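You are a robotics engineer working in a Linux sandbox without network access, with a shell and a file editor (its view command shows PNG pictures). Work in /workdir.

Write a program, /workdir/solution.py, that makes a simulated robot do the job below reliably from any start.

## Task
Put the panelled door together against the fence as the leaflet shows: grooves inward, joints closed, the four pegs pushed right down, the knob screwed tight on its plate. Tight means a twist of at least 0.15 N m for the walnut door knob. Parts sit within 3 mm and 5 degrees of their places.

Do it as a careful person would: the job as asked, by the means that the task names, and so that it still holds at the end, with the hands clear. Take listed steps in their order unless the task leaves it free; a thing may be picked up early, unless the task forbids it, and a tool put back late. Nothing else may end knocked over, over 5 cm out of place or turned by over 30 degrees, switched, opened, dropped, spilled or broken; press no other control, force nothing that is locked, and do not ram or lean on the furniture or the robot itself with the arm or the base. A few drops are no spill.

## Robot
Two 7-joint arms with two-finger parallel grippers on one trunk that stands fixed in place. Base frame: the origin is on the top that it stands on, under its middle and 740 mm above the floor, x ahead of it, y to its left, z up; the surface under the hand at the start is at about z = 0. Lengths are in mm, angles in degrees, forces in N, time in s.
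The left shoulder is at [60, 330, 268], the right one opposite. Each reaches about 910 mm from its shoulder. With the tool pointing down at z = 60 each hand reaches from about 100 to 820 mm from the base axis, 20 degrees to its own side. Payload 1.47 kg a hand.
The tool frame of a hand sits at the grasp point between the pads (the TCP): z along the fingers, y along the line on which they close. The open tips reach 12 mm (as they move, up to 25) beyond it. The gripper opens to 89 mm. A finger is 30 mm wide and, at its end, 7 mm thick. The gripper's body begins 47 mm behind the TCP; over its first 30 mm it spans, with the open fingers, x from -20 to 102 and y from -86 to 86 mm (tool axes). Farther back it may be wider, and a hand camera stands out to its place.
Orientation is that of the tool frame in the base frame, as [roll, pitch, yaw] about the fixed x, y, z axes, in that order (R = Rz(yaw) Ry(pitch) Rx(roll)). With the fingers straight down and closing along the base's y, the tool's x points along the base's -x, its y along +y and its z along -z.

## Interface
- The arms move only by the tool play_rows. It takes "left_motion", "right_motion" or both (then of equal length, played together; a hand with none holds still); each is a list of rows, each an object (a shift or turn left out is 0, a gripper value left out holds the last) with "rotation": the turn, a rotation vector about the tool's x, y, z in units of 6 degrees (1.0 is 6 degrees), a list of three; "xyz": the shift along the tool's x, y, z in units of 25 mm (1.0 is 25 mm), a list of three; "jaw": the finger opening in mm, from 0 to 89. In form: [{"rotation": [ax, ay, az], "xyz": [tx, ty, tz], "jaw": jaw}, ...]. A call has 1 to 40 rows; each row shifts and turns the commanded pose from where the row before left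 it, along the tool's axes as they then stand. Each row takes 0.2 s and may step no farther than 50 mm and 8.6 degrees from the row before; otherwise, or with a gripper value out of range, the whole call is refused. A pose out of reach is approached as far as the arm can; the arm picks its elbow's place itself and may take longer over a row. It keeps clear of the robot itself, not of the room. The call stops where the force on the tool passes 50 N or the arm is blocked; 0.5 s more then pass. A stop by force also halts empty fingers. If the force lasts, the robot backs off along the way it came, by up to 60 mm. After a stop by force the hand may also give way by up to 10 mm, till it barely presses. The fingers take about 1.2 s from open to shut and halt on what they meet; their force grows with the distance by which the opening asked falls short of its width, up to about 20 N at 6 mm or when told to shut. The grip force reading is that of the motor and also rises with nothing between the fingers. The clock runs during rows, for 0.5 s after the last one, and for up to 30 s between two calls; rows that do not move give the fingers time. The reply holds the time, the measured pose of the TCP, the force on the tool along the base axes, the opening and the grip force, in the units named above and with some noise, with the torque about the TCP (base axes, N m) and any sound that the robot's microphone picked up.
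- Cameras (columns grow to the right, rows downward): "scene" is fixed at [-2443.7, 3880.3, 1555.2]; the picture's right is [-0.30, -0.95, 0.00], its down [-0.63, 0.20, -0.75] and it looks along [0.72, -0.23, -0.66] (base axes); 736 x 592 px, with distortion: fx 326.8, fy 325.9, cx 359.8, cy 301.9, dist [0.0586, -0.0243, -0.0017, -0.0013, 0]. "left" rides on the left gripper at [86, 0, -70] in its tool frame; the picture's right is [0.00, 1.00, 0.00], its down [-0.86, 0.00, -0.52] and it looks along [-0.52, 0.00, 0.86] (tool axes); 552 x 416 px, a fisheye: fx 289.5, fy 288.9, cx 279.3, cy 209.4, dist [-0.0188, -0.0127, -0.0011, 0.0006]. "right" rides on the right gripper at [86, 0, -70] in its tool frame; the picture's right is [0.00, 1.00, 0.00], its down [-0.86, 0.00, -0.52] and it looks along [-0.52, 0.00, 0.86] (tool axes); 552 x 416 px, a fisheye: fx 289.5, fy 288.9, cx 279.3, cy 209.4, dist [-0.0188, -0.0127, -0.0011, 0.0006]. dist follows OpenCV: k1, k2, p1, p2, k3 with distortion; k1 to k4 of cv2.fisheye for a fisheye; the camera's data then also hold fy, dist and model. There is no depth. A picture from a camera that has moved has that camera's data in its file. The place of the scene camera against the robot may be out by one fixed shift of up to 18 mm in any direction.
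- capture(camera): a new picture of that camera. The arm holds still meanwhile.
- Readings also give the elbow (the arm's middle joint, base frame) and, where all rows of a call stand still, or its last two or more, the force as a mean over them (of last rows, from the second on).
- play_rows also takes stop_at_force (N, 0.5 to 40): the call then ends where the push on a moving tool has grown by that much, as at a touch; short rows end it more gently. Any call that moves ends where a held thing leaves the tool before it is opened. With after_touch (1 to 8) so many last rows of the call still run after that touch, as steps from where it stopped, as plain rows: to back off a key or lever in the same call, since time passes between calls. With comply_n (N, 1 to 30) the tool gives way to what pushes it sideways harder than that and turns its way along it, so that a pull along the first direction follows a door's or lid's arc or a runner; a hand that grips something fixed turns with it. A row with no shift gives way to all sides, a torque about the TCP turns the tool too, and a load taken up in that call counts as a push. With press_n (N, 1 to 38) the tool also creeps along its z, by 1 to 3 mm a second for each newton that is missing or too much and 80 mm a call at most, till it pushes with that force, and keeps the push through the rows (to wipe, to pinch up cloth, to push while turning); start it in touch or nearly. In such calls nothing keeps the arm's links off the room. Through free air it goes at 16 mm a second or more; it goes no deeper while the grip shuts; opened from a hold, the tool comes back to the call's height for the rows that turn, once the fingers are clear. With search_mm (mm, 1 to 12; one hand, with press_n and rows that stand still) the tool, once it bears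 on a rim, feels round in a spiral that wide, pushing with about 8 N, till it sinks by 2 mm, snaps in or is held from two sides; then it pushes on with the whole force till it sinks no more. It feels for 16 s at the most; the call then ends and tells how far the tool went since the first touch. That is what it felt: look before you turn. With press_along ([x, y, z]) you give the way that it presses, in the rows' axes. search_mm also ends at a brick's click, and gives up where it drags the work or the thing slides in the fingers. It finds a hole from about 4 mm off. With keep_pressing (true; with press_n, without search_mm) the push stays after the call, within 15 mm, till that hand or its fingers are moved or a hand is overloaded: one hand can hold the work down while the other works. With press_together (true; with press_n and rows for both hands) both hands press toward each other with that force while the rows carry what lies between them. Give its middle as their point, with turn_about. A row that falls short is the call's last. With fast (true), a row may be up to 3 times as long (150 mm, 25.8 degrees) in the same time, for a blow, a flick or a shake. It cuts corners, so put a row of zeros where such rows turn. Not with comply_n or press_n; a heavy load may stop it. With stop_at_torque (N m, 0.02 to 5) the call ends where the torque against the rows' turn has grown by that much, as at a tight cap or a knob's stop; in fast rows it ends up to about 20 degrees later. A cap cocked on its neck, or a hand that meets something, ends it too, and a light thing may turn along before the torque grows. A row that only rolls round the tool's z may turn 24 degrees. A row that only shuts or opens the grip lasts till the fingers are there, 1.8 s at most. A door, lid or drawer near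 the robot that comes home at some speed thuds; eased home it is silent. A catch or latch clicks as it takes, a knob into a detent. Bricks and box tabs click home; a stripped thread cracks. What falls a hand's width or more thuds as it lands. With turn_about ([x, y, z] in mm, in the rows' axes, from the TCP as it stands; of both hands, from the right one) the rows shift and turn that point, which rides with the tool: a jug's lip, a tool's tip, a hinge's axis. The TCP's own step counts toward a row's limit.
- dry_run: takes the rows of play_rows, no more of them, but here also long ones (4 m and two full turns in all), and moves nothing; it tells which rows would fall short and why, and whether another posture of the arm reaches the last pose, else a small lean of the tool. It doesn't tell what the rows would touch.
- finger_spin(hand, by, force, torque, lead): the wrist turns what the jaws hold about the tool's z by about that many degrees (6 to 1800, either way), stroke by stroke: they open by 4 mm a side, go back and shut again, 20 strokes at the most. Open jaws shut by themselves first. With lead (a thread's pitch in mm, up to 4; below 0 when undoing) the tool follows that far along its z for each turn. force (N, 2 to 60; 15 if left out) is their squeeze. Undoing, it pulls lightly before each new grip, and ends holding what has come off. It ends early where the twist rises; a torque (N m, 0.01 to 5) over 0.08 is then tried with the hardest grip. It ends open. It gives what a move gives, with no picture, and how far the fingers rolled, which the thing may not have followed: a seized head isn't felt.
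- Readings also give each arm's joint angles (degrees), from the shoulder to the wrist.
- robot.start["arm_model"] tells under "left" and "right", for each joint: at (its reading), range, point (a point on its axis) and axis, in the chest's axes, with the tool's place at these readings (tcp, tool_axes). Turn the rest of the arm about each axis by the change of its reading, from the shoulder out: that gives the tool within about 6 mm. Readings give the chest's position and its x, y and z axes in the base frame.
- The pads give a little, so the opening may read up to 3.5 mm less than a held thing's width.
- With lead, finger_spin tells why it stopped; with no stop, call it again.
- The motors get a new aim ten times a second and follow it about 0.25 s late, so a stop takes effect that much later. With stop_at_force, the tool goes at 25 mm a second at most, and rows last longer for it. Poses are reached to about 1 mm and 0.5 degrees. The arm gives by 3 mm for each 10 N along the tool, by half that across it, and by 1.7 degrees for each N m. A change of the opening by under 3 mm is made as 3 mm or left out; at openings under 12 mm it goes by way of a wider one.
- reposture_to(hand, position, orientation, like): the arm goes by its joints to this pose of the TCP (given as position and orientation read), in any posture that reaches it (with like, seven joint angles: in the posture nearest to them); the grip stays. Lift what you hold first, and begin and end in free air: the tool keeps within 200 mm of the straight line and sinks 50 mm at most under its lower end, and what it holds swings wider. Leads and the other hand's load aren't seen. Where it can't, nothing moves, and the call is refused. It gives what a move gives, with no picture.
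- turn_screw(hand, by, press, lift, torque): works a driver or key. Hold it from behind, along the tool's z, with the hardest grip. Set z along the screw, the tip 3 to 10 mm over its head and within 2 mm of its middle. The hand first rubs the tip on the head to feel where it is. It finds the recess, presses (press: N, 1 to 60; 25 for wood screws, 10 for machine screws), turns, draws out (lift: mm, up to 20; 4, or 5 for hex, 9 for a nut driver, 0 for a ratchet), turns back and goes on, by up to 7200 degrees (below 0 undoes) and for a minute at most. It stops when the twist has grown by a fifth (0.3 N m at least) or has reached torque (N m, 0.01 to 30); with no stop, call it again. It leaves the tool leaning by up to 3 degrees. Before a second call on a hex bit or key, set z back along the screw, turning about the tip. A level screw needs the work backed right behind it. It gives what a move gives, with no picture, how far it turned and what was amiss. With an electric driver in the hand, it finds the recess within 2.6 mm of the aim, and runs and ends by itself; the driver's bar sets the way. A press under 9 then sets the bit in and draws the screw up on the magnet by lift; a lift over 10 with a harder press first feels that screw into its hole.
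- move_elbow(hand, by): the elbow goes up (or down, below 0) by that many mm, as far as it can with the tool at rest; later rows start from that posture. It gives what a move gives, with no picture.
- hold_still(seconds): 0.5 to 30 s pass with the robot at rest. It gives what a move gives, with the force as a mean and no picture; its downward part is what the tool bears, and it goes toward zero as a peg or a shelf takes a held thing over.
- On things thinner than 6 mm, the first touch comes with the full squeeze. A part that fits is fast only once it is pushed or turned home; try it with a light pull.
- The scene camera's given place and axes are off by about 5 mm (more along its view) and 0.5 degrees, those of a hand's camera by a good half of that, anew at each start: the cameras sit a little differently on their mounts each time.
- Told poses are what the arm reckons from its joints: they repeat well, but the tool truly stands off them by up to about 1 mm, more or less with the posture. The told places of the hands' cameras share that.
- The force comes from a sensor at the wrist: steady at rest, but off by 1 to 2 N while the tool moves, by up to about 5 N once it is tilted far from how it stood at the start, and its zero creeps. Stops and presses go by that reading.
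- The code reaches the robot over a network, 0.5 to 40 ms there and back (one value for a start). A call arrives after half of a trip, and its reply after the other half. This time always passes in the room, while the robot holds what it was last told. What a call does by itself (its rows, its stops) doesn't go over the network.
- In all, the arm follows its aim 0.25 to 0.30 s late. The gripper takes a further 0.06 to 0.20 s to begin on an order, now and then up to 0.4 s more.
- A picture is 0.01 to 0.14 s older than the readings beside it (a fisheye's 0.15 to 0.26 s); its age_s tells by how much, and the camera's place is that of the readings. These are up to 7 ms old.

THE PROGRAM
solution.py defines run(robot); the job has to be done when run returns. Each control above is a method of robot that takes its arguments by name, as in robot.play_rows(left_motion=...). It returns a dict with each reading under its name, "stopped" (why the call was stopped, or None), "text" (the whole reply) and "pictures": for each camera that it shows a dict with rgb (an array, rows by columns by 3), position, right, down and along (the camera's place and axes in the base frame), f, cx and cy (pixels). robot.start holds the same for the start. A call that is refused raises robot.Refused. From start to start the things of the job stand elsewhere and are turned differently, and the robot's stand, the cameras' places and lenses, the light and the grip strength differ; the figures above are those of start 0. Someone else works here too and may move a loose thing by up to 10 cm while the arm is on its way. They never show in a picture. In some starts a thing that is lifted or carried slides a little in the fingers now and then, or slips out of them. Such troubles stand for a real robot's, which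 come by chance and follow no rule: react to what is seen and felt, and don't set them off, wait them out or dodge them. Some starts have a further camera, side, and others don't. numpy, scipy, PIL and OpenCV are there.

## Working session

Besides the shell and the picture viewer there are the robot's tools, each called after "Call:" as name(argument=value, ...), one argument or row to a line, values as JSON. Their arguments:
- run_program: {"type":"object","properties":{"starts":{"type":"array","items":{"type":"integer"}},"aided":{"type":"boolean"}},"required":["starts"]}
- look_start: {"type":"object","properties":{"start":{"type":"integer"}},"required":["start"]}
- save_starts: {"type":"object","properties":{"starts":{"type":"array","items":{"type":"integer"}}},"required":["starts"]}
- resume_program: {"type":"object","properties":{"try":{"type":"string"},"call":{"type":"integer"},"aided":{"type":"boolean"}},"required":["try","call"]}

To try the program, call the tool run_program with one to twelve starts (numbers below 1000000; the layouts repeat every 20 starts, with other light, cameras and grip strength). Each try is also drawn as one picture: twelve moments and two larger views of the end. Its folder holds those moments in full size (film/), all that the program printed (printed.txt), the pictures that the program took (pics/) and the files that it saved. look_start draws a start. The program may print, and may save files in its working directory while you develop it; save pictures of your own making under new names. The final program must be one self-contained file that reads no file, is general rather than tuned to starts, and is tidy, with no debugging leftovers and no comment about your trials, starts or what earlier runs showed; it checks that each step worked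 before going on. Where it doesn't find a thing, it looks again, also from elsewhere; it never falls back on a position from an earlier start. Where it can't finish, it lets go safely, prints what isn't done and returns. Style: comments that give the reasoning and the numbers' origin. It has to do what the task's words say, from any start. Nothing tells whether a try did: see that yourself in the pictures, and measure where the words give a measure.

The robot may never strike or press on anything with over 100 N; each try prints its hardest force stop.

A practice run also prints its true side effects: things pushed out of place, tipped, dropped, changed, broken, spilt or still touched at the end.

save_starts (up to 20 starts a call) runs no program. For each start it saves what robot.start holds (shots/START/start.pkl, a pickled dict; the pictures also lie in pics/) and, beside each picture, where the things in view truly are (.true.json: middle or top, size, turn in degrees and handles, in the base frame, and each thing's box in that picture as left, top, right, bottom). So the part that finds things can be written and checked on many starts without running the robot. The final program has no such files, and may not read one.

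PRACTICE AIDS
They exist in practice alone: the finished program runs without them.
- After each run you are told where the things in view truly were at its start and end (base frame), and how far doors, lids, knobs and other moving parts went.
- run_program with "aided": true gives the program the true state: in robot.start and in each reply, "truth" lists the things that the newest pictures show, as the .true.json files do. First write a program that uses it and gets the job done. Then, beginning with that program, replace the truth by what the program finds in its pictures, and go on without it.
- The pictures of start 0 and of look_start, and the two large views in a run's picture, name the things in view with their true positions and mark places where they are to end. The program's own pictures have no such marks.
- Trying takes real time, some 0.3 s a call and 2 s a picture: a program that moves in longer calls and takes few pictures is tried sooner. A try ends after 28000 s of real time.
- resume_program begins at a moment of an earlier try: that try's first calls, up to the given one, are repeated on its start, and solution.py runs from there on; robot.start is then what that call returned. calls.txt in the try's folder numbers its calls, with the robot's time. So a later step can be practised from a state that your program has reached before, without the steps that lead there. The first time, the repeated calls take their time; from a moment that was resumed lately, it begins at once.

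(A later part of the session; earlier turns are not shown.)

```bash
cd /workdir && cat src/f_handling.py
```

```text
# --------------------------------------------------------------------------
# Handling: picking up, laying down, dragging and pushing
# --------------------------------------------------------------------------

# How a kind is held: the width between the pads, the height of the fingertips over
# its foot, and how far off its middle it may be taken without tipping in the fingers.
Hold = namedtuple("Hold", "width tips offsets")
HOLDS = {"hinge stile": Hold(36, 3, (0, 25, -25, 50, -50)), "knob stile": Hold(36, 3, (0, 25, -25, 50, -50)),
         "end rail": Hold(36, 3, (0, 18, -18, 35, -35)), "narrow rail": Hold(26, 3, (0, 18, -18, 35, -35)),
         "panel": Hold(55, 2.5, (0, 18, -18, 35, -35)), "knob": Hold(28, 10, (0,)),
         "plate": Hold(26, 0.7, (0,)), "peg": Hold(8, 24, (0,)),
         "peg (lying)": Hold(8, 1.5, (0, 10, -10, 20, -20)), "peg (crosswise)": Hold(38, 1.5, range(-14, 15, 2)),
         "knob (lying)": Hold(28, 5, (7,)), "knob (upturned)": Hold(28, 2, (0,))}
# A fallen thing is taken at `offset` with a `lean`, turned by `angle`, and stood with its point
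# `foot` on the table. The hand may lean 55 degrees one way and 35 the other before its
# wrist or its camera comes down. A lying knob rests on its two rims, 69 degrees from upright.
Righting = namedtuple("Righting", "offset lean angle foot result")
RIGHTING = {"peg (lying)": Righting(1, 55, 90, (-19, 0, 4), "peg"),
            "knob (lying)": Righting(1.5, 40, 69, (-11, 0, 8.5), "knob"),
            "knob (upturned)": Righting(-11, 55, 90, (-14, 0, 8), "knob (lying)")}
# The hand is `offset` along the thing, turned by `turn` against it, and leans by `lean`
# about the line on which it closes.
Grip = namedtuple("Grip", "arm offset turn lean", defaults=[0])
CLEARANCE = 10.0  # the fingers come down this much wider than the thing
LIFT = 32.0  # over the highest loose thing, the knob stile's stud


def grip_pose(thing, grip, hold=None):
    hold = hold or HOLDS[thing.kind]
    flat = compose(thing.pose, [grip.offset, 0, grip.turn])
    return grip.arm.unwound(tips_at(flat, thing.z + hold.tips, hold.width, (0, grip.lean)))


def hovering(pose, opening):
    return raised(pose, max(HOVER + tip_depth(opening) - pose[2], 25))


class Handling(Bench):
    def serves(self, grip, thing, room):
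        pose, width = grip_pose(thing, grip), HOLDS[thing.kind].width
        return (self.promising(grip.arm, pose) and grip.arm.reaches(hovering(pose, width))
                and room.passes(hand_points(width + CLEARANCE), [pose]))

    def grips(self, thing, room, leans=(0,)):
        turns = range(0, 360, 30 if thing.round else 180)
        choices = itertools.product(self.arms, HOLDS[thing.kind].offsets, turns, leans)
        return [grip for grip in itertools.starmap(Grip, choices) if self.serves(grip, thing, room)]

    def spots(self, thing, room, near, keep_off, yaws=(0, 180, 90, 270, 45, 135, 225, 315)):
        """Free places for the thing, the least way from the poses `near` first."""
        places = lattice(np.arange(-330, 61, 30), np.arange(-570, 571, 30), [0])
        places = [compose(self.fence, place) for place in places]
        places = [place for place in places if all(apart(place, arm.shoulder) > 280 for arm in self.arms)]
        places.sort(key=lambda place: sum(apart(place, pose) for pose in near))
        for place, yaw in itertools.product(places, yaws):
            spot = thing.at(place + [0, 0, yaw])
            if room.takes(spot) and not (keep_off and keep_off.heights(spot.to_base(spot.underside), 12).any()):
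                yield spot

    def plan(self, thing, goals, keep_off=None):
        """The next move toward one of the goals: (grip, where to), or None if no grip is
        to be had. Without goals, any place will do that is off the area `keep_off`."""
        for margin, spacing in ((5, 22), (1, 22), (1, 12)):
            room = self.room(margin, thing)
            # The knob is too tall for its foot to be dragged; near a shoulder a leaning hand takes it.
            leans = (0, 12, -12, 24, -24) if thing.kind == "knob" else (0,)
            here = self.grips(thing, room, leans)
            there = {goal: self.grips(goal, room) for goal in goals}
            direct = [(grip, goal) for grip in here for goal in goals if grip in there[goal]]
            if direct:
                return min(direct, key=lambda way: self.effort(thing, *way))
            onward = {grip for grips in there.values() for grip in grips}
            if here and (onward or not goals) and (margin == 1 or not goals):
                near = [thing.pose] + [goal.pose for goal in goals[:1]]
                for spot in self.spots(thing, self.room(spacing, thing), near, keep_off):
                    grips = self.grips(spot, room, leans)
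                    common = [grip for grip in here if grip in grips]
                    if common and (not goals or onward.intersection(grips)):
                        return min(((grip, spot) for grip in common), key=lambda way: self.effort(thing, *way))
        return None

    def effort(self, thing, grip, goal):
        """Prefers a grip at the middle, the arm already at work, and little turning."""
        rolls = [abs(grip.arm.roll(grip_pose(each, grip))) for each in (thing, goal)]
        turning = abs(grip_pose(thing, grip)[3] - grip_pose(goal, grip)[3])
        change = grip.arm is not self.working
        return 4 * abs(grip.offset) + 4 * abs(grip.lean) + 60 * change + 0.5 * max(rolls) + 0.3 * turning

    def fetch(self, thing, goals, keep_off=None):
        """Gets the thing into a hand that can take it to one of the goals, by way of the
        table where one grip does not serve for both ends. Returns (grip, goal)."""
        for _ in range(5):
            way = self.plan(thing, goals, keep_off)
            if way is None:
                self.drag(thing)
                continue
            grip, goal = self.take(thing, way[0]), way[1]
            if goal in goals or not goals:
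                return grip, goal
            self.lay(thing, grip, goal)
        raise Retry(f"cannot get hold of the {thing.kind}")

    def bring(self, thing, goals, keep_off=None):
        self.lay(thing, *self.fetch(thing, goals, keep_off))

    def seize(self, thing, grip, hold=None, wider=CLEARANCE):
        """Comes down round the thing from above it and shuts."""
        arm, hold = grip.arm, hold or HOLDS[thing.kind]
        pose = grip_pose(thing, grip, hold)
        above = hovering(pose, hold.width)
        if np.abs(above - arm.pose).max() > 4 or arm.jaw != hold.width + wider:
            self.travel(arm, above, hold.width + wider)
        if arm.move(raised(pose, 25), pose, step=5, touch=8):
            raise Retry(f"the fingers came down on something at the {thing.kind}")
        arm.set_jaw(0)
        self.check_hold(arm, thing, hold)
        # The pads centre the thing and turn it with them; only its lengthwise place is its own.
        along = relative(arm.measured()[[0, 1, 3]], thing.pose)[0]
        missed = along - relative(pose[[0, 1, 3]], thing.pose)[0]
        thing.pose, self.held = compose(arm.pose[[0, 1, 3]], [along, 0, -grip.turn]), thing
        return grip if thing.round else grip._replace(offset=grip.offset - missed * math.cos(math.radians(grip.turn)))

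    def check_hold(self, arm, thing, hold=None):
        width = (hold or HOLDS[thing.kind]).width
        if not width - 4.5 < arm.read("opening") < width + 2:  # the pads give by up to 3.5 mm
            raise Retry(f"the {thing.kind} is not in the fingers")

    def take(self, thing, grip):
        arm, hold = grip.arm, HOLDS[thing.kind]
        self.travel(arm, hovering(grip_pose(thing, grip), hold.width), hold.width + CLEARANCE)
        self.locate(arm, thing)
        grip = self.carrying = self.seize(thing, grip)
        self.follow(arm, [raised(arm.pose, LIFT)], step=16)
        self.check_hold(arm, thing)
        return grip

    def lay(self, thing, grip, goal):
        arm, pose = grip.arm, grip_pose(goal, grip)
        self.travel(arm, raised(pose, LIFT))
        self.check_hold(arm, thing)
        self.follow(arm, [raised(pose, -0.3)], step=5, touch=10)
        if arm.measured()[2] > pose[2] + 10:
            raise Retry(f"something is in the way of the {thing.kind}")
        thing.z = goal.z
        self.release(arm)
        self.locate(arm, thing)

    def release(self, arm, wider=CLEARANCE):
        """Opens a little and goes straight up."""
        self.held = self.carrying = None
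        opening = arm.set_jaw(min(arm.read("opening") + 1.5 + wider, OPEN))
        self.follow(arm, [hovering(arm.pose, opening)], step=25, rest=2)

    def let_go(self):
        """Leaves the working hand empty and over the table. What it carries is laid on the
        nearest free spot, or else lowered till it touches: it is never dropped."""
        arm, thing, grip = self.working, self.held, self.carrying
        if grip:
            try:
                self.check_hold(arm, thing)
                room = self.room(1, thing)
                for spot in self.spots(thing, self.room(22, thing), [thing.pose], Thing("site", self.fence)):
                    if self.serves(grip, spot, room):
                        return self.lay(thing, grip, spot)
            except Retry:
                pass
            if self.held and arm.read("opening") > 3:
                self.follow(arm, [raised(arm.pose, -thing.z)], step=4, touch=5)
        if self.held and thing.z > 1:
            self.loose.remove(thing)  # where it has got to remains to be seen
        if self.held or arm.pose[2] < HOVER + tip_depth(0) - 5:
            self.release(arm, 6)

    @staticmethod
    def pressing(arm, flat, z, roll):
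        """The pose that puts the tips of the shut fingers on a point, leaning them toward
        the shoulder as far as the reach demands; None if 35 degrees are not enough."""
        bearing = arm.bearing(flat)
        for lean in range(0, 36, 5):
            pose = hand_pose([*flat[:2], bearing + 180 - roll], z, lean * turn_z(roll - 180)[:2, 1])
            tips = lattice([-15, 15], [-7, 7], [tip_depth(0)]) @ hand_axes(pose).T
            pose[:3] -= tips[tips[:, 2] < tips[:, 2].min() + 0.1].mean(0)
            if arm.reaches(pose, -6) and arm.reaches(raised(pose, LIFT), -6):
                return pose
        return None

    def drag(self, thing):
        """Draws a thing that cannot be gripped where it lies (too near a shoulder or a
        neighbour) into the open, with the shut fingers pressing on its top."""
        tight, wide, points = self.room(0, thing), self.room(6, thing), hand_points(0)
        top = thing.z + max(solid.high[2] for solid in thing.solids[:2])
        spot = compose(thing.pose, [22 * (thing.kind == "knob stile"), 0, 0])  # beside the stud
        for length, heading in itertools.product(range(20, 200, 15), range(0, 360, 15)):
            shift = turn_z(heading)[:, 0] * length
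            if not all(tight.takes(thing.at(thing.pose + shift * s)) for s in spaced(8 / length, 1, 5 / length)):
                continue
            if not all(self.grips(thing.at(thing.pose + shift * s), wide) for s in (1, 1 - 10 / length)):
                continue
            for arm, roll in itertools.product(sorted(self.arms, key=lambda a: apart(a.shoulder, spot)), (90, -90, 0)):
                start = self.pressing(arm, spot, top, roll)
                if start is None:
                    continue
                # The hand takes its lean on the way in from where it can still stand upright.
                out = compose([*arm.shoulder[:2], arm.bearing(start)], [max(apart(start, arm.shoulder), 250), 0, 0])
                upright = hand_pose([*out[:2], start[3]], HOVER + tip_depth(0))
                path = between([start, start + [*shift, 0, 0, 0]])
                if all(map(arm.reaches, path)) and tight.passes(points, [upright, *path]):
                    return self.drag_along(arm, thing, upright, start, shift)
        raise Retry(f"the {thing.kind} is hemmed in")

    def drag_along(self, arm, thing, upright, start, shift):
        above, before = raised(start, LIFT), thing.pose.copy()
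        self.travel(arm, upright, 0)
        self.follow(arm, [above], rest=2)
        if thing.kind == thing.part:
            self.measure(arm, thing)
            start = start + [*(thing.pose - before)[:2], 0, 0, 0, 0]
        # 2.5 mm past the touch, the arm's give makes about 8 N.
        if arm.move(raised(start, -2.5), step=4, touch=20):
            raise Retry(f"the fingers came down on something at the {thing.kind}")
        arm.move(arm.pose + [*shift, 0, 0, 0], step=8, touch=20)
        thing.pose[:2] += (arm.pose - start)[:2]
        self.follow(arm, [raised(arm.pose, LIFT), upright], rest=2)
        self.locate(arm, thing)

    def sweep(self, board):
        """Pushes a board off what it has fallen on, by the clearest way into the open. The fingers
        pass 2 mm over the flat boards, so they lose touch with it as soon as it lies flat too."""
        wide, tight, ways = self.room(10, board), self.room(3, board), []
        lengths, outline = np.arange(30, 300, 10), board.to_base(board.underside)
        for side in (90, 270, 0, 180):
            shifted = outline + lengths[:, None, None] * turn_z(board.pose[2] + side)[:, 0]
            blocked = np.minimum(wide.heights[cells_at(shifted)] / THICK, 10).mean(1)
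            costs = np.cumsum(10 + 50 * blocked) + 3000 * blocked + (side % 180 == 0)  # above all, a free end
            ways += [(cost, side, length) for cost, length in zip(costs, lengths)]
        for (_, side, length), arm, turn in itertools.product(sorted(ways), self.by_turn(), (0, 180)):
            # The fingers' edges push, wide apart on a side. They come down 20 mm short, as its place is rough.
            spread, back = (60, board.underside[:, 1].max()) if side % 180 else (8, board.underside[:, 0].max())
            start, end = (arm.unwound(hand_pose(compose(board.pose + [0, 0, side], [s - back - 15, 0, turn]),
                                                THICK + 2 + tip_depth(spread))) for s in (-20, length))
            if (all(self.promising(arm, raised(pose, by)) for pose in (start, end) for by in (0, 45))
                    and tight.passes(hand_points(spread), between([start, end]))):
                self.travel(arm, hovering(start, spread), spread)
                if not arm.move(start, step=5, touch=6):
                    arm.move(end, step=5, touch=10)
                return self.follow(arm, [raised(arm.pose, 45)], rest=2)
        raise Retry(f"no hand can push the {board.kind} down")

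    def righting_places(self, thing, way):
        """An arm, a spot to take the thing from and one to stand it on. Both are in line with the arm, and
        the thing points away from it: then the wrist alone does the turning. Nearer than 425 mm, the
        wrist would come up against the arm's base as it leans back."""
        wide, room = self.room(30, thing), self.room(5, thing)
        points = np.vstack([hand_points(HOLDS[thing.kind].width + CLEARANCE), WRIST])
        for spot in self.spots(thing, wide, [thing.pose], Thing("site", self.fence), yaws=[0]):
            for arm, nearer in itertools.product(self.by_turn(), (0, 50, 100, 150)):
                spot.pose[2] = arm.bearing(spot.pose) + 180
                stand = thing.at(compose(spot.pose, [nearer, 0, 0]))
                poses = [grip_pose(at, Grip(arm, way.offset, 0, lean))
                         for at, lean in ((spot, 0), (spot, way.lean), (stand, way.lean - way.angle))]
                if (apart(spot.pose, arm.shoulder) > 425 and wide.takes(stand)
                        and all(self.promising(arm, pose) for pose in poses) and room.passes(points, poses)):
                    return arm, spot, stand
        raise Retry(f"no room to stand the {thing.part} up")

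    def stand_up(self, thing):
        if thing.kind == "peg (lying)" and not self.grips(thing, self.room(1, thing)):
            thing.become("peg (crosswise)", 90)  # along a wall, it can only be taken by its ends
            self.bring(thing, [], Thing("site", self.fence))
            thing.become("peg (lying)", -90)
        way, hold = RIGHTING[thing.kind], HOLDS[thing.kind]._replace(tips=0.4)
        arm, spot, stand = self.righting_places(thing, way)
        self.bring(thing, [spot])
        if abs(wrap(thing.pose[2] - spot.pose[2])) > 20:
            raise Retry(f"the {thing.part} has rolled")
        grip = Grip(arm, way.offset, 0, way.lean)
        self.travel(arm, hovering(grip_pose(thing, grip._replace(lean=0), hold), hold.width), hold.width + CLEARANCE)
        self.follow(arm, [hovering(grip_pose(thing, grip, hold), hold.width)], rest=2)
        self.seize(thing, grip, hold)
        foot = (thing.to_base(way.foot) - arm.pose[:3]) @ hand_axes(arm.pose)
        end = arm.pose - [0, 0, 0, 0, 0, way.angle]
        end[:3] = stand.origin - hand_axes(end) @ foot
        self.follow(arm, [raised(arm.pose, 45), raised(end, 30), raised(end, 10)], step=16, rest=2)
        self.check_hold(arm, thing)
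        self.follow(arm, [raised(end, -3)], step=1.2, touch=3)
        self.release(arm)
        thing.pose, thing.z = stand.pose, 0.0
        thing.become(way.result)
        self.follow(arm, [hand_pose(arm.pose[[0, 1, 3]], 100)], rest=2)

    def upright_ones(self, kind):
        """The loose things of a kind that stand. Fallen ones are stood up first: at once
        if they can be gripped, otherwise when their neighbours have gone."""
        for thing in self.loose_ones(kind):
            while thing.kind != kind and (self.grips(thing, self.room(1, thing))
                                          or all(other.kind != kind for other in self.loose)):
                self.stand_up(thing)
        return [thing for thing in self.loose if thing.kind == kind]

    def push(self, contact, distance, force, spread):
        """Pushes from the point `contact` ([x, y, heading]) on for `distance` mm, or till the force
        is reached, and returns how far it got. The edges of the fingers, `spread` apart, are upright
        and keep the thing square; where there is no room for that, the back of a finger does it."""
        for turn, opening, depth in ((180, spread, 15), (0, spread, 15), (90, 0, 9), (270, 0, 9)):
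            start, end = (hand_pose(compose(contact, [s - depth, 0, turn]), 3 + tip_depth(opening))
                          for s in (-5, distance))
            for arm in self.by_turn():
                start, end = arm.unwound(start), arm.unwound(end)
                if arm.reaches(start) and arm.reaches(end) and self.clear_of_tall(opening, end):
                    self.travel(arm, hovering(start, opening), opening)
                    if arm.move(start, step=5, touch=8):
                        raise Retry("the fingers came down on something")
                    arm.move(end, step=1.5, touch=force, rest=2)
                    short = relative(contact, end)[0] - relative(contact, arm.measured())[0]
                    self.follow(arm, [start, hovering(start, opening)], step=25, rest=2)
                    return distance - short
        raise Retry("no hand can push there")

    def clear_of_tall(self, opening, pose):
        leaflet = [thing for thing in self.things if thing.kind == "leaflet"]
        return Room(self.clutter, leaflet, 2).passes(hand_points(opening), [pose])
```

```bash
cd /workdir && cat src/g_door.py
```

```text
# --------------------------------------------------------------------------
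# The door, in the leaflet's order
# --------------------------------------------------------------------------

# Places in the fence's axes. They follow from the parts' sizes: stiles 36 wide, rails
# 108 between the shoulders, and three equal openings of 46 between the rails.
PLACES = [("hinge stile", (-18, 0, 90)), ("end rail", (-90, 113, 180)), ("panel", (-90, 72, 0)),
          ("narrow rail", (-90, 36, 0)), ("panel", (-90, 0, 0)), ("narrow rail", (-90, -36, 0)),
          ("panel", (-90, -72, 0)), ("end rail", (-90, -113, 0)), ("knob stile", (-162, 0, -90))]
# The hole farthest from the block comes first, while there is a choice of pegs to reach it with.
PEGS = [(stile, hole) for stile in (0, 8) for hole in PEG_HOLES]
STEPS = [kind for kind, _ in PLACES] + ["peg"] * len(PEGS) + ["plate", "knob"]

END_RAILS, KNOB_STILE = (1, 7), 8
# Each push closes up the 2 mm of play between the inner parts toward +y. The frame
# is set off the other way by a third of that, so that no part ends far from its place.
OFF_CENTRE = -0.6
REVERSIBLE = ("panel", "narrow rail")  # the same either way round

# Where each is laid down, from its place: clear of its joint (tenons are 26 long, the fence's
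# arms 30) and with room for a finger beside it, or behind a tenon.
LAID = [(-38, 0), (-34, 0)] + [(-14, -29)] * 5 + [(-34, -22), (-46, 0)]
STILE_SHORT = -18.0  # how far a stile can go in with a finger still in front of it
# A rail is led by its rear tenon, as the panel leaves no room for a finger beside its body.
BY_TENON, TENON_TIP = Hold(24, 3, ()), 79.5
# Where to try a hole, along and across the pads. It takes a thing from 0.8 mm off; the
# pads centre the thing across, so only along them can it be far out.
PECKS = [(0, 0), (1.2, 0), (-1.2, 0), (0.6, 1.1), (-0.6, -1.1), (-0.6, 1.1), (0.6, -1.1),
         (2.5, 0), (-2.5, 0), (3.8, 0), (-3.8, 0)]
PITCH = 1.0  # the knob goes down its 6.5 mm of thread in six turns
TWIST = 0.22  # N m: the 0.15 asked for, and a margin for the wrist's sensor
ATTEMPTS = 8  # for each step


class Door(Handling):
    def free_end(self, rail):
        """The tip of an end rail's rear tenon, in the fence's axes."""
        tips = [relative(self.fence, compose(rail.pose, [x, 0, 0]))[:2] for x in (-TENON_TIP, TENON_TIP)]
        return min(tips, key=tuple)

    def frame(self, number):
        """The axes in which a part has its place: the fence's, but shifted to the parts that it has
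        to meet. Those are measured in the same picture as it is, so that the arm's errors cancel."""
        if number == 0:
            return compose(self.fence, [0, OFF_CENTRE, 0])
        if number == KNOB_STILE:
            shift = np.mean([self.free_end(self.built[rail]) for rail in END_RAILS], axis=0) + [90 + TENON_TIP, 0]
        else:
            shift = relative(self.fence, self.built[0].pose)[:2] - PLACES[0][1][:2]
        return compose(self.fence, [*shift, 0])

    def place(self, number, dx=0.0, dy=0.0):
        return compose(self.frame(number), np.add(PLACES[number][1], [dx, dy, 0]))

    def misplacement(self, number, part, period=180):
        """How far the part is from its place, in the fence's axes."""
        dx, dy, turn = relative(self.frame(number), part.pose) - PLACES[number][1]
        return dx, dy, wrap(turn, period)

    @staticmethod
    def swing(dy, turn):
        """How far aside such a misplacement puts the tip of an end rail's rear tenon."""
        return dy - TENON_TIP * math.radians(turn)

    def lies_ready(self, number, part):
        """Whether the part is where it gets laid down, or further in, and the right way round."""
        dx, dy, turn = self.misplacement(number, part, 180 if part.kind in REVERSIBLE else 360)
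        return (part.groove_known and abs(turn) < 7
                and LAID[number][0] - 12 < dx < 4 and LAID[number][1] - 12 < dy < 8)

    def choose(self, number):
        """Of equal parts: one on the site, else the nearest one that can be gripped."""
        site = Thing("site", self.fence)
        return min(self.loose_ones(PLACES[number][0]), key=lambda thing: (
            not self.lies_ready(number, thing), not site.heights(thing.to_base(thing.underside)).any(),
            not self.grips(thing, self.room(1, thing)), apart(thing.pose, self.fence)))

    def make_room(self, part, laid, home):
        """Moves off the site what lies where the part and the fingers round it will be."""
        for thing in list(self.loose):
            outline = thing.to_base(thing.underside)
            if thing is not part and (laid.heights(outline, 40).any() or home.heights(outline, 15).any()):
                self.bring(thing, [], Thing("site", self.fence))

    def find_groove(self, rail):
        """An end rail's groove shows as a dark band, but only from well to the side."""
        darkness = {}
        for side in (1, -1):
            # The camera 140 mm to the side and as high, looking across the rail or along it.
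            poses = [hand_pose(compose(compose(rail.pose, [along, 140 * side, 90 * side + turn]), [-86, 0, 180]), 72)
                     for turn in (0, 30, -30, 60, -60) for along in (0, 40, -40)]
            for arm, pose in itertools.islice(self.reachable(poses, OPEN, self.by_turn()), 1):
                self.travel(arm, pose, OPEN)
                view = self.measure(arm, rail)
                face = rail.to_base(lattice([0], [18 * side], [0]) + lattice(np.arange(-45, 46, 2), [0], [15, 10, 3]))
                red = view.colours(face)[:, 0].reshape(-1, 3)
                seen = np.isfinite(red).all(1) & (cast(self.things, view.eye, face[2::3] - view.eye)[0] > 0.98)
                if seen.sum() > 8:
                    upper, middle, lower = np.median(red[seen], axis=0)
                    darkness[side] = 1 - 2 * middle / (upper + lower)
            if abs(darkness.get(side, 0.1) - 0.1) > 0.07:
                break
        if darkness.get(1, 0.1) < darkness.get(-1, 0.1):
            rail.pose[2] += 180
        rail.groove_known = bool(darkness)

    def inspect(self, number, part, arms):
        """Measures the part, and those that it has to meet, in one picture from above the joint."""
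        middle = relative(self.fence, part.pose)
        poses = [hand_pose(compose(self.fence, [min(middle[0] + 25, -70) + x, middle[1] + y, 180]), 95)
                 for x in (0, 30) for y in (0, 40)]
        others = ([self.built[rail] for rail in END_RAILS] if number == KNOB_STILE
                  else self.built[:min(number, 2)] or [self.fixed["fence"]])
        for arm, pose in itertools.islice(self.reachable(poses, 60, arms), 1):
            self.travel(arm, pose, 60)
            self.measure(arm, part, others)
            return self.misplacement(number, part)
        raise Retry("no hand can look at the joint")

    def staged(self, number, part, dx, dy):
        """The part as it would lie at (dx, dy) from its place, the same end first as now."""
        pose = self.place(number, dx, dy)
        return part.at([*pose[:2], part.pose[2] + wrap(pose[2] - part.pose[2], 180)])

    def leading_grip(self, number, part):
        """The grip and hold with which the part can be slid all the way to its joint."""
        hold, offset = HOLDS[part.kind], 0.0
        if number in END_RAILS:
            hold, offset = BY_TENON, -math.copysign(TENON_TIP, math.cos(math.radians(part.pose[2] - self.fence[2])))
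        ends = [self.staged(number, part, dx, LAID[number][1])
                for dx in (LAID[number][0], STILE_SHORT * ("stile" in part.kind))]
        # Near a shoulder the hand has to lean; past 24 degrees its camera would come down on the door.
        grips = [Grip(arm, offset, turn, lean) for arm in self.arms for turn in (0, 180) for lean in range(-24, 25, 6)]
        for grip in sorted(grips, key=lambda g: (abs(g.lean), g.arm is not self.working,
                                                 abs(g.arm.roll(grip_pose(part, g))))):
            poses = [grip_pose(end, grip, hold) for end in ends]
            if all(grip.arm.reaches(pose) and self.clear_of_tall(hold.width + 4, pose) for pose in poses):
                return grip, hold
        raise Retry(f"no hand can slide the {part.kind}")

    def glide(self, number, part, grip, hold, dx, dy, force):
        """Slides the held part on the table toward (dx, dy) from its place. Returns the dx reached."""
        goal = raised(grip_pose(self.staged(number, part, dx, dy), grip, hold), -0.3)
        if hold is BY_TENON:
            goal[2] = grip.arm.pose[2]  # pressed down behind its body, a rail rears up at the front
        self.follow(grip.arm, [goal], step=2, touch=force, rest=2)
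        return dx + relative(self.fence, grip.arm.measured())[0] - relative(self.fence, goal)[0]

    def slide(self, number, part, grip, hold, dx, dy):
        self.glide(number, part, self.seize(part, grip, hold), hold, dx, dy, 10)
        part.z = 0.0
        self.release(grip.arm, 6)

    def enter(self, number, part, grip, hold):
        """Leads a stile or an end rail into its joint, which has 2 to 3 mm of play. Where it
        catches, it is drawn back and tried 1 mm aside. Returns whether it went in."""
        rail, (dx, dy, turn) = number in END_RAILS, self.misplacement(number, part)
        # Hand and camera disagree by up to 2 mm, so a rail that is in already is led against its last miss.
        aside = np.clip(part.led - self.swing(dy, turn), -3, 3) if rail and dx > STILE_SHORT else 0.0
        grip = self.seize(part, grip, hold, 7)
        if dy < -5:
            self.glide(number, part, grip, hold, -30, dy / 2, 10)
        for attempt in range(6):
            if attempt or dx < STILE_SHORT:
                self.glide(number, part, grip, hold, -30 if rail else -34, aside, 10)
            if attempt and rail:
                for opening in (hold.width + 7, 0):  # the catch may have tipped it in the pads: let it lie flat
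                    grip.arm.set_jaw(opening)
            free = grip.arm.read("torque")[2]
            dx = self.glide(number, part, grip, hold, *((4, aside, 8) if rail else (STILE_SHORT, aside, 4.5)))
            torque = grip.arm.read("torque")[2] - free  # a stile's caught end makes 0.12 N m at 1 N
            entered = dx > STILE_SHORT - 1.2 and (rail or abs(torque) < 0.12)
            if entered:
                break
            # A tenon meets the groove's solid end at dx = -25.5, and its bottom at -20.5.
            too_far_out = number == 0 or (dx < -22) == rail
            aside -= (1 if too_far_out else -1) * np.sign(PLACES[number][1][1] if rail else round(torque, 1))
        else:
            self.glide(number, part, grip, hold, LAID[number][0], 0, 10)
        part.z, part.led = 0.0, aside
        self.release(grip.arm, 3)
        return entered

    def shove(self, part, heading, back, distance, force, spread):
        """Pushes the part on by `distance` at most, at its face `back` mm behind its middle."""
        contact = compose([*part.pose[:2], self.fence[2] + heading], [-back, 0, 0])
        part.pose[:2] += self.push(contact, distance, force, spread) * turn_z(contact[2])[:2, 0]
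        part.pose[2] += wrap(self.fence[2] - part.pose[2], 90)

    def rides_on_stile(self, rail):
        """A tenon on top of the stile looks much like one inside it, but lifts the rail's middle
        by 6 mm. The fingers stop 3 mm over a rail that lies flat, and so do not shift it."""
        return self.press_top(rail.at(rail.pose, 5), 5) > 0

    def advance(self, number, part):
        """Looks at the part and does the next thing that it needs. False once it is home."""
        grip, hold = self.leading_grip(number, part)
        dx, dy, turn = self.inspect(number, part, [grip.arm, *self.arms])
        if "stile" in part.kind:
            if dx > -1.5 and abs(turn) < 0.6:
                return False
            if number == KNOB_STILE and dx < LAID[number][0] + 3 and self.true_rails():
                self.inspect(number, part, [grip.arm, *self.arms])
            if dx > STILE_SHORT - 1.5 or self.enter(number, part, grip, hold):
                self.shove(part, 0, 18, 6 - self.misplacement(number, part)[0], 12, 70)
        elif number in END_RAILS:
            if dx > STILE_SHORT and self.rides_on_stile(part):
                self.slide(number, part, grip, hold, LAID[number][0], 0)
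            elif dx > -1.2 and abs(self.swing(dy, turn)) < 1.2:
                return False
            else:
                self.enter(number, part, grip, hold)
        elif dx < -1.5 and dy > -25:  # no room for a finger beside it
            self.shove(part, 0, 58.5, -dx, 10, 0 if part.kind == "narrow rail" else 30)
        elif dy < -1.2 or abs(turn) > 1.5:
            if dx < -1.5:
                self.slide(number, part, grip, hold, 0, dy)
            self.shove(part, 90, hold.width / 2, -self.misplacement(number, part)[1], 10, 50)
        else:
            return False
        return True

    def true_rails(self):
        """The end rails can swing by 2 degrees in their mortises, 5 mm at the free tenons. If
        these are not as far apart as the knob stile's mortises, sets them anew and says so."""
        left, right = (self.free_end(self.built[rail])[1] - PLACES[rail][1][1] for rail in END_RAILS)
        for rail in END_RAILS if abs(left - right) > 1.8 else ():
            self.settle(rail, self.built[rail])
        return abs(left - right) > 1.8

    def settle(self, number, part):
        if all(self.advance(number, part) for _ in range(5)):
            raise Retry(f"the {part.kind} does not go home")

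    def fit(self, number):
        part, laid = self.choose(number), self.place(number, *LAID[number])
        self.make_room(part, part.at(laid), part.at(self.place(number)))
        for _ in range(3):
            if not part.groove_known:
                self.find_groove(part)  # if no camera gets to see it here, one will on the site
            if self.lies_ready(number, part):
                self.settle(number, part)
                return self.done(part)
            turns = (0,) if part.groove_known and part.kind not in REVERSIBLE else (0, 180)
            self.bring(part, [part.at(laid + [0, 0, turn]) for turn in turns])
        raise Retry(f"the {part.kind} does not come to lie by its place")

    # ---- pegs, plate and knob

    def seats(self, thing, target, spot, z):
        """The thing as it is to stand at height z on a spot of the target, turned every way."""
        return [thing.at([*target.to_base([*spot, 0])[:2], yaw], z) for yaw in range(0, 360, 30)]

    def hold_over(self, thing, seats):
        grip, goal = self.fetch(thing, seats)
        # From this height the camera sees the thing's foot and its seat, one clear of the other.
        self.travel(grip.arm, raised(grip_pose(goal, grip), 38))
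        return grip.arm

    def aim(self, arm, target, spot, z):
        """The pose that stands the held thing on its seat, from a picture that shows both."""
        self.check_hold(arm, self.held)
        self.measure(arm, target, [self.held])
        return arm.pose + [*(self.seats(self.held, target, spot, z)[0].origin - self.held.origin), 0, 0, 0]

    def thread(self, arm, target, spot, z, rim):
        """Lowers the held thing to height z past a rim at height `rim`. If it lands on the
        rim it is lifted and tried a little aside: to feel round would drag the door along."""
        thing, home = self.held, self.aim(arm, target, spot, z)
        for along, across in PECKS:
            aim = home + [*turn_z(home[3]) @ [along, across, 0], 0, 0, 0]
            self.follow(arm, [raised(aim, rim - z + 12)], step=10, rest=1)
            if not self.follow(arm, [raised(aim, rim - z - 5)], step=1.5, touch=4):
                # 2 mm too deep, the arm's give makes 7 N.
                self.follow(arm, [raised(aim, -2)], step=2, touch=15)
                thing.z = z
                return self.release(arm)
            if thing.z > rim + 1.5:
                # An early touch: it has slid down in the fingers, which also misled the aim.
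                thing.z = rim
                self.follow(arm, [raised(arm.pose, 38 + z - rim)], step=10, rest=2)
                home = self.aim(arm, target, spot, z)
            else:
                self.follow(arm, [raised(arm.pose, 12)], step=10)
                self.check_hold(arm, thing)
        raise Retry(f"the {thing.kind} does not go in")

    def press_top(self, thing, force):
        """Presses on the thing with the shut fingers, and returns how much too high it stands."""
        for arm, pose in itertools.islice(self.reachable([hand_pose([*thing.pose[:2], yaw], thing.top + tip_depth(0))
                                                          for yaw in self.working.pose[3] + np.arange(0, 360, 30)],
                                                         0, self.by_turn(), thing), 1):
            self.travel(arm, raised(pose, 25), 0)
            arm.move(raised(pose, -1 - force / 5), step=2, touch=force, rest=2)
            excess = arm.measured()[2] - pose[2]
            self.follow(arm, [raised(pose, 25)], step=25, rest=2)
            return excess
        raise Retry(f"no hand reaches the {thing.kind}")

    def done(self, thing):
        self.loose.remove(thing)
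        self.built.append(thing)

    def peg(self, stile, spot):
        hole, pegs = Thing("hole", compose(stile.pose, [*spot, 0]), THICK), self.upright_ones("peg")
        peg = min(pegs, key=lambda peg: apart(peg.pose, hole.pose))
        if apart(peg.pose, hole.pose) > 5:
            # The one with most grips that also serve at the hole.
            room, seats = self.room(1), self.seats(peg, hole, (0, 0), 0.0)
            onward = {grip for seat in seats for grip in self.grips(seat, room)}
            peg = max(pegs, key=lambda peg: len(onward.intersection(self.grips(peg, self.room(1, peg)))))
            self.thread(self.hold_over(peg, seats), hole, (0, 0), 0.0, THICK)
        # Right down, it stands on the table. If it does not get there, the joint is not shut.
        peg.z = 0.0
        excess = self.press_top(peg, 25)
        if excess > 2:
            self.square_up()
        if abs(excess) > 2:
            raise Retry("the peg is not right down")
        self.done(peg)

    def plate(self):
        plate, stile = self.loose_ones("plate")[0], self.built[KNOB_STILE]
        if apart(plate.pose, stile.to_base([*STUD, 0])) > 3:
            arm = self.hold_over(plate, self.seats(plate, stile, STUD, THICK))
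            self.thread(arm, stile, STUD, THICK, STUD_TOP)
            self.measure(arm, plate, [stile])
        if apart(plate.pose, stile.to_base([*STUD, 0])) > 3:
            raise Retry("the plate is not on the stud")
        self.done(plate)

    def screw(self, arm):
        """Turns the knob between the fingers, and returns whether the twist was reached."""
        self.carrying = None  # on its thread, it would lift the door with it
        for _ in range(5):
            arm.reading = self.robot.finger_spin(hand=arm.side, by=1800, lead=PITCH, torque=TWIST)
            if arm.reading["stopped"]:
                break
        arm.pose, tight = arm.measured(), "torque" in (arm.reading["stopped"] or "")
        self.release(arm, 0)
        return tight

    def knob(self):
        knob, plate = self.upright_ones("knob")[0], self.built[-1]
        if apart(knob.pose, plate.pose) > 5:
            arm = self.hold_over(knob, self.seats(knob, plate, (0, 0), plate.top))
            for _ in range(2):
                home = self.aim(arm, plate, (0, 0), plate.top)
                self.follow(arm, [raised(home, 20)], step=10, rest=1)
                self.follow(arm, [raised(home, 2)], step=1.2, touch=4)
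                if knob.z < STUD_TOP + 2:
                    break
                knob.z = STUD_TOP  # an early touch: it has slid down in the fingers
                self.follow(arm, [raised(arm.pose, 32)], step=10, rest=2)
        for _ in range(3):
            if not self.held:
                grips = self.grips(knob, self.room(1, knob))
                if not grips:
                    break
                arm = self.seize(knob, min(grips, key=lambda grip: self.effort(knob, grip, knob))).arm
            knob.z = plate.top
            tight, excess = self.screw(arm), self.press_top(knob, 10)
            if excess < -2:
                raise Retry("the knob has come off the stud")
            if tight and excess < 1.5:
                return self.done(knob)
            knob.z += excess
        raise Retry("the knob is not tight")

    def square_up(self):
        """Screwing may have shifted the door: centres it, and closes it up against the fence."""
        stile = self.built[KNOB_STILE]
        for attempt in range(4):
            self.inspect(KNOB_STILE, stile, self.by_turn())
            dx, aside, turn = relative(self.frame(0), stile.pose) - PLACES[KNOB_STILE][1]
            if attempt and dx > -2.5 and abs(wrap(turn)) < 0.8 and abs(aside) < 2.5:
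                return
            if abs(aside) > 2:
                rail = stile.at(compose(self.frame(0), [-90, aside + math.copysign(113, aside), 0]))
                self.shove(rail, -math.copysign(90, aside), 18, abs(aside), 15, 50)
            self.shove(stile, 0, 18, 6 - dx, 12, 70)
        raise Retry("the door does not lie square against the fence")

    # ---- the whole job

    def step(self):
        number = len(self.built)
        if number < len(PLACES):
            self.fit(number)
        elif STEPS[number] == "peg":
            stile, hole = PEGS[number - len(PLACES)]
            self.peg(self.built[stile], hole)
        elif STEPS[number] == "plate":
            self.plate()
        else:
            self.knob()

    def build(self):
        self.get_up()
        troubles = Counter()
        while troubles[len(self.built)] < ATTEMPTS:
            try:
                survey = self.survey()
                if not self.calibrated:
                    self.calibrate(survey)
                for board in [thing for thing in self.loose if thing.z == ASKEW][:1]:
                    self.sweep(board)
                    raise Retry(f"the {board.kind} lay askew")
                while len(self.built) < len(STEPS):
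                    self.step()
                return self.square_up()
            except (Retry, self.robot.Refused) as trouble:
                print(f"Looking again: {trouble}.")
                troubles[len(self.built)] += 1
                if not isinstance(trouble, Slip):
                    self.failed.append((self.working, self.working.goal))
                self.clear_hand()
        raise GiveUp("too much went wrong")

    def clear_hand(self):
        try:
            self.let_go()
        except (Retry, self.robot.Refused) as trouble:
            print(f"While letting go: {trouble}.")


def run(robot):
    door = Door(robot)
    try:
        door.build()
        print("The door is together.")
    except (GiveUp, Retry, robot.Refused) as trouble:
        print(f"Stopped: {trouble}. Not done: {', '.join(STEPS[len(door.built):] or ['squaring up'])}.")
        door.clear_hand()
    try:
        door.rise(door.working)
    except (Retry, robot.Refused) as trouble:
        print(f"The hand stays low: {trouble}.")
```

```bash
cd /workdir && cat src/e_bench.py
```

```text
# --------------------------------------------------------------------------
# The bench: what is known of the table, and how to look at it and get about on it
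# --------------------------------------------------------------------------

HOVER = 50.0  # fingertips this high clear all parts, the pegs in their block (42) included
OVERVIEW_Z, PARKED_Z = 320.0, 430.0  # both over the leaflet
# Viewpoints [x, y, yaw] in the fence's axes that between them see every corner.
OVERVIEW = {"right": [(-50, -440, 190), (-30, -440, 280), (-50, 0, 180), (-120, -140, 100)],
            "left": [(-50, 290, 180), (-20, 340, 70)]}
PARTS = {"hinge stile": 1, "knob stile": 1, "end rail": 2, "narrow rail": 2, "panel": 3,
         "peg": 4, "plate": 1, "knob": 1}
SURVEY_REACHES = (6, 4, 3, 2)  # pixels; an outline gives a pose to about 3 mm and 2 degrees
FORMS = {"peg": ["peg (lying)", "peg"], "knob": ["knob (lying)", "knob"]}  # as they show from above


class Bench:
    def __init__(self, robot):
        self.robot = robot
        self.arms = self.right, self.left = Arm(robot, "right"), Arm(robot, "left")
        self.fixed, self.built, self.loose = {}, [], []
        self.clutter = self.table = self.working = None
        self.held = self.carrying = None  # the thing in the fingers, and the grip once it is lifted
        self.calibrated = False
        self.failed = []  # (arm, pose) where something went wrong

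    @property
    def things(self):
        return [*self.fixed.values(), *self.built, *self.loose]

    @property
    def fence(self):
        return self.fixed["fence"].pose

    def loose_ones(self, kind):
        return [thing for thing in self.loose if thing.part == kind]

    def room(self, margin, without=None):
        return Room(self.clutter, [thing for thing in self.things if thing is not without], margin)

    # ---- getting about

    @staticmethod
    def station(arm, outward, z):
        """A pose 340 mm from the shoulder, turned by `outward` degrees to the arm's own side."""
        bearing = outward * np.sign(arm.shoulder[1])
        return arm.unwound(hand_pose(compose([*arm.shoulder[:2], bearing], [340, 0, 180]), z))

    def fly(self, arm, pose, jaw=None):
        """A straight move above everything on the table."""
        if arm.move(pose, jaw=jaw, rest=2):
            raise Retry("the arm was stopped in the air")

    def rise(self, arm):
        if arm.pose[2] < OVERVIEW_Z - 5:
            self.travel(arm, self.station(arm, -15, OVERVIEW_Z))

    def park(self, arm):
        self.rise(arm)
        self.fly(arm, self.station(arm, 15, PARKED_Z))

    def get_up(self):
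        for arm in self.arms:
            self.fly(arm, raised(arm.pose, OVERVIEW_Z - arm.pose[2]))
        self.park(self.left)

    def use(self, arm):
        """One arm works at a time; the other waits high up on its own side."""
        if self.working is not arm:
            if self.working:
                self.park(self.working)
            self.working = arm

    def by_turn(self):
        """Both arms, the one at work first."""
        return sorted(self.arms, key=lambda arm: arm is not self.working)

    def routes(self, arm, goal):
        """Ways to the goal, the low and short ones first: a thing that slips should not fall far."""
        start, shoulder = arm.pose, arm.shoulder[:2]
        levels = [(raised(start, z - start[2]), raised(goal, z - goal[2]))
                  for z in min(start[2], goal[2]) + np.array([0, 20, 65, 150, 270])]
        for a, b in levels:
            yield [a, b, goal]
            for radius in (380, 310, 480):
                # Draw in (or out) along the line from the shoulder, swing round there, and go on.
                c, d = (np.array([*(shoulder + radius * unit(p[:2] - shoulder)), *p[2:]]) for p in (a, b))
                middle = (c + d) / 2
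                middle[:2] = shoulder + radius * unit(middle[:2] - shoulder)
                yield from ([a, middle, b, goal], [a, c, middle, d, b, goal])
        # Round the leaflet, by any point at which the hand can turn, and rise or sink.
        points = sorted(lattice(np.arange(200, 601, 80), np.arange(-560, 561, 80)),
                        key=lambda point: apart(point, start) + apart(point, goal))
        for (a, b), point in itertools.product([(start, goal), *levels[1:3]], points[:50]):
            yield [a, np.array([*point, *a[2:]]), np.array([*point, *b[2:]]), b, goal]

    def travel(self, arm, goal, jaw=None):
        """Takes the hand, and what it holds, to the goal clear of everything."""
        self.use(arm)
        if arm.pose[2] > OVERVIEW_Z + 5:
            self.fly(arm, self.station(arm, -15, OVERVIEW_Z))
        arm.goal = goal = arm.unwound(goal)
        points = hand_points(arm.read("opening") if jaw is None else jaw)
        if self.held:
            points = np.vstack([points, (self.held.to_base(self.held.underside) - arm.pose[:3]) @ hand_axes(arm.pose)])
        slack = next((s for s in (7, 15, 30) if arm.reaches(arm.pose, s)), 60)  # a stop may have left it past the edge
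        for margin in (6, 0):
            room = self.room(margin, self.held)
            for route in self.routes(arm, goal) if room.passes(points, [goal]) else ():
                path = between(route)  # the first leg is upright, so only its end can meet anything
                if all(arm.reaches(pose, slack) for pose in path[::2]) and room.passes(points, path):
                    return self.follow(arm, route, jaw=jaw, rest=2)
        raise Retry("no clear way for the hand")

    def follow(self, arm, route, **options):
        """Moves, and keeps account of where the held thing goes."""
        before = arm.pose
        stopped = arm.move(*route, **options)
        if self.held:
            self.held.pose = compose(arm.pose[[0, 1, 3]], relative(before[[0, 1, 3]], self.held.pose))
            self.held.z += arm.pose[2] - before[2]
        if stopped and "left the tool" in stopped:
            raise Slip(f"the {self.held.kind} has slipped out" if self.held else stopped)
        if stopped and not options.get("touch"):
            raise Retry(f"the move was stopped: {stopped}")
        return stopped

    def promising(self, arm, pose):
        """Whether the arm reaches the pose, and has not run into trouble there before."""
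        return arm.reaches(pose) and not any(
            arm is hand and np.abs(pose - failed)[[0, 1, 3]].max() < 8 for hand, failed in self.failed)

    def reachable(self, poses, opening, arms, without=None):
        """The (arm, pose) pairs, of these poses, at which a hand can be and has room."""
        room, points = self.room(3, without), hand_points(opening)
        for arm, pose in itertools.product(arms, poses):
            if self.promising(arm, arm.unwound(pose)) and room.passes(points, [pose]):
                yield arm, arm.unwound(pose)

    # ---- looking

    def survey(self):
        """Finds all things anew, from more places for as long as one is missing."""
        views, earlier, missing = [], self.loose, ["fence"]
        for attempt, shift in enumerate(([0, 0, 0], [-50, 60, -40], [-30, -50, 40])):
            views += self.overview(np.array(shift))
            if "fence" not in self.fixed:
                continue
            survey = Survey(views)
            self.identify(survey)
            if self.calibrated:
                if attempt:
                    self.find_askew(survey, earlier)
                self.find_fallen(survey)
            missing = ([kind for kind in PARTS if self.lacking(kind) > 0]
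                       + [kind for kind in ("peg block", "plate stand") if kind not in self.fixed])
            if not missing:
                return survey
        raise GiveUp("cannot find: " + ", ".join(missing))

    def overview(self, shift):
        def view_from(arm, flat):
            self.use(arm)
            self.rise(arm)
            pose = hand_pose(flat, OVERVIEW_Z)
            roll = arm.roll(pose)
            pose[3] += roll - np.clip(roll, 5 - ROLL_RANGE, ROLL_RANGE - 5)
            self.fly(arm, pose, OPEN)
            return arm.look()

        # The first view, of the middle of the table, shows the fence; the others go by it.
        views = [view_from(self.right, shift + [400, -170, 180])]
        if "fence" not in self.fixed:
            self.fixed.update((t.kind, t) for t in Survey(views).find("fence", 1, [], range(-12, 13, 2)))
        if "fence" in self.fixed:
            for arm in self.arms:
                views += [view_from(arm, compose(self.fence, shift + flat)) for flat in OVERVIEW[arm.side]]
        return views

    def lacking(self, kind):
        return PARTS[kind] - [thing.part for thing in self.built + self.loose].count(kind)

    def confirmed(self, views, things, least=0.6):
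        return fitted(views, things, [*self.things, *things], SURVEY_REACHES, least)

    def identify(self, survey):
        """Brings the list of things up to date, as far as they lie the right way up."""
        # What was known is looked for at its last place first: there it may touch its neighbours.
        shifted = [n for n, part in enumerate(self.built) if part.is_board and survey.misses(part)]
        views, kept = survey.views, min(shifted, default=len(self.built))
        earlier, self.built, self.loose = self.loose + self.built[kept:], self.built[:kept], []
        self.loose = self.confirmed(views, [thing for thing in earlier if thing.part != "peg" and thing.z != ASKEW])

        # Large outlines first, because the smaller ones would also fit into them.
        if "leaflet" not in self.fixed:
            self.fixed.update((t.kind, t) for t in survey.find_leaflet(self.fixed["fence"]))
        found = survey.find("hinge stile", self.lacking("hinge stile") + self.lacking("knob stile"), self.things)
        for kind in ("end rail", "narrow rail", "panel"):
            found += survey.find(kind, self.lacking(kind), self.things + found)
        for kind in ("peg block", "plate stand"):
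            if kind not in self.fixed:
                self.fixed.update((kind, t) for t in survey.find(kind, 1, self.things + found, range(-45, 45, 3)))
        if self.calibrated:
            found = self.confirmed(views, found, least=0.76)  # one that lies aslant scores up to 0.7
        else:
            found += survey.find("knob", self.lacking("knob"), self.things + found)
            anchors = [thing for thing in self.fixed.values() if thing.kind != "leaflet"]
            found = fitted(views, found, self.things + found, SURVEY_REACHES,
                           anchors=anchors, cameras=[arm.camera_error for arm in self.arms])
        for thing in found:
            thing = self.tell_stile(views, thing) if thing.kind == "hinge stile" else thing
            on_another = self.calibrated and np.mean(height_map(self.things, 0)[cells_at(thing.core)] > 0) > 0.05
            if self.lacking(thing.kind) and not on_another:
                self.loose.append(thing)

        if "plate stand" in self.fixed and self.lacking("plate"):
            self.loose += self.confirmed(views, [Thing("plate", self.fixed["plate stand"].pose, 10.0)])
        pegs = [thing for thing in earlier if thing.kind == "peg"]
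        if "peg block" in self.fixed:
            pegs += [Thing("peg", compose(self.fixed["peg block"].pose, [*seat, 0]), 4.0) for seat in PEG_SEATS]
        for peg in pegs:
            known = any(thing.kind == "peg" and apart(thing.pose, peg.pose) < 8 for thing in self.things)
            if self.lacking("peg") and not known and self.shows_peg(views, peg):
                self.loose.append(peg)
        self.clutter = survey.clutter(self.things)

    def find_askew(self, survey, earlier):
        """Looks for boards that have fallen on something. What they cover is hard to make
        out, and is taken to be where it was unless the table shows there."""
        kinds = [kind for kind in PARTS if Thing(kind, [0, 0, 0]).is_board]
        for thing in earlier:
            if (thing.is_board and thing.z != ASKEW and self.lacking(thing.kind) and sum(map(self.lacking, kinds)) > 1
                    and not survey.misses(thing) and all(apart(thing.pose, t.pose) > 25 for t in self.things)):
                self.loose.append(thing)
        for kind in kinds:
            self.loose += itertools.islice(survey.strays([kind], self.things, self.table), self.lacking(kind))
        self.clutter = survey.clutter(self.things)

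    def find_fallen(self, survey):
        """Looks closely at the twelve likeliest places for each small thing that is missing."""
        for kind in ("plate", "knob", "peg"):
            strays = itertools.islice(survey.strays(FORMS.get(kind, [kind]), self.things, self.table), 12)
            while self.lacking(kind) and (stray := next(strays, None)):
                if kind not in FORMS:
                    self.loose += self.confirmed(survey.views, [stray])
                elif found := self.look_down(stray, FORMS[kind]):
                    if found.kind != "peg" or self.shows_peg(survey.views, found):
                        self.loose.append(found)
        self.clutter = survey.clutter(self.things)

    def look_down(self, thing, forms):
        """Makes out a peg or the knob, and which way up it is, with a camera straight
        above it. Returns it in one of the `forms`, or None."""
        yaws = sorted(range(0, 360, 30), key=lambda yaw: abs(wrap(yaw - self.working.pose[3])))
        poses = [hand_pose(compose([*thing.pose[:2], yaw], [CAMERA_MOUNT[0], 0, 0]), z)
                 for z in (150, OVERVIEW_Z) for yaw in yaws]
        ways = sorted(self.reachable(poses, OPEN, self.by_turn()), key=lambda way: way[1][2])
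        if not ways:
            return None
        arm, pose = ways[0]
        self.travel(arm, pose)
        view, near = arm.look(), np.linalg.norm(GRID - thing.pose[:2], axis=-1) < 25
        found = next(Survey([view]).strays(forms, [t for t in self.things if t is not thing], near), None)
        if found and found.kind == "knob" and self.shows_thread(view, found):
            found.become("knob (upturned)")
        return found

    @staticmethod
    def shows_thread(view, knob):
        """The hole in the knob's foot is half as bright as the wood round it."""
        middle, around = (view.colours(knob.to_base(lattice(spaced(-r, r, 1), spaced(-r, r, 1), [27])))[:, 0]
                          for r in (3, 7))
        return np.percentile(middle, 15) < 0.75 * np.median(around)

    def looks_like(self, views, stuff, thing, points):
        """How much points on a thing look like that stuff, over all views that show them."""
        values = np.array([view.likeness(STUFF[stuff], thing.to_base(points)) for view in views])
        return float(np.nansum(values) / max(np.isfinite(values).sum(), 1))

    @staticmethod
    def shows_peg(views, peg):
        """A standing peg is brown, and darker (red under 80) than the wood behind it (over 130)."""
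        colours = np.vstack([view.colours(peg.to_base(lattice([0], [0], spaced(24, 36, 2)))) for view in views])
        red, _, blue = colours[np.isfinite(colours[:, 0])].T
        return np.sum((red < 105) & (red > blue)) >= 0.5 * len(red)

    def tell_stile(self, views, stile):
        """The peg holes lie toward the groove, and the hinges on the far side of the hinge stile.
        Bare cherry scores over 0.8, and hinges under 0.3."""
        holes = np.array([(x, y + 1, THICK) for x, y in PEG_HOLES])
        if self.looks_like(views, "cherry", stile, holes) > self.looks_like(views, "cherry", stile, holes * [1, -1, 1]):
            stile.pose[2] += 180
        hinges = lattice([-80, -70, -60, 60, 70, 80], [-12.5], [THICK])
        return Thing("knob stile", stile.pose) if self.looks_like(views, "cherry", stile, hinges) > 0.55 else stile

    def calibrate(self, survey):
        """Notes where there is table ahead of the shoulders. Close views with the
        hand turned three ways then tell a camera's shift from its tilt."""
        low, views = [thing for thing in self.things if thing.kind != "leaflet"], list(survey.views)
        table = (survey.see_through(0) > 0.5) | (height_map(low, 14) > 0)
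        self.table = cv2.erode(np.uint8(table & (GRID[..., 0] > self.right.shoulder[0])), blob(6))
        for arm, anchor in ((self.left, self.fixed["peg block"].pose - [35, 0, 0]),
                            (self.right, compose(self.fence, [-110, 0, 0]))):
            for roll in (-110, 0, 110):
                pose = hand_pose([*anchor[:2], arm.bearing(anchor) + 180 - roll], 130)
                for _, pose in self.reachable([pose], OPEN, [arm]):
                    self.travel(arm, pose)
                    views.append(arm.look())
        free = [thing for thing in low if thing.kind not in ("peg", "plate")]
        refine(views, free, self.things, (4, 3, 2), [arm.camera_error for arm in self.arms])
        self.calibrated = True

    def measure(self, arm, thing, others=()):
        """Takes a picture and corrects the thing's pose, and the others' if they show.
        If the thing is not made out, seeks its rims farther off, then from higher up."""
        scene = self.things if thing in self.things else [*self.things, thing]
        for higher in (0, 30):
            if higher:
                self.follow(arm, [raised(arm.pose, higher)], rest=2)
            view, sought = arm.look(), [thing, *others]
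            for reaches in ((7, 4, 3), (24, 12, 6, 3, 3)):
                seen = fitted([view], sought, scene, reaches)
                sought = [each for each in sought if each not in seen]
            if thing not in sought:
                return view
        raise Retry(f"the {thing.kind} is not where it was")

    def locate(self, arm, thing):
        """Measures a thing that is about to be taken or has been laid down, even a fallen one."""
        if thing.kind == thing.part:
            self.measure(arm, thing)
            return
        found = self.look_down(thing, [thing.kind])  # it has no sharp rims
        if not found:
            raise Retry(f"the {thing.part} is not where it was")
        thing.pose[:2] = found.pose[:2]
        if not thing.round:
            thing.pose[2] += wrap(found.pose[2] - thing.pose[2], 180 if thing.part == "peg" else 360)
```

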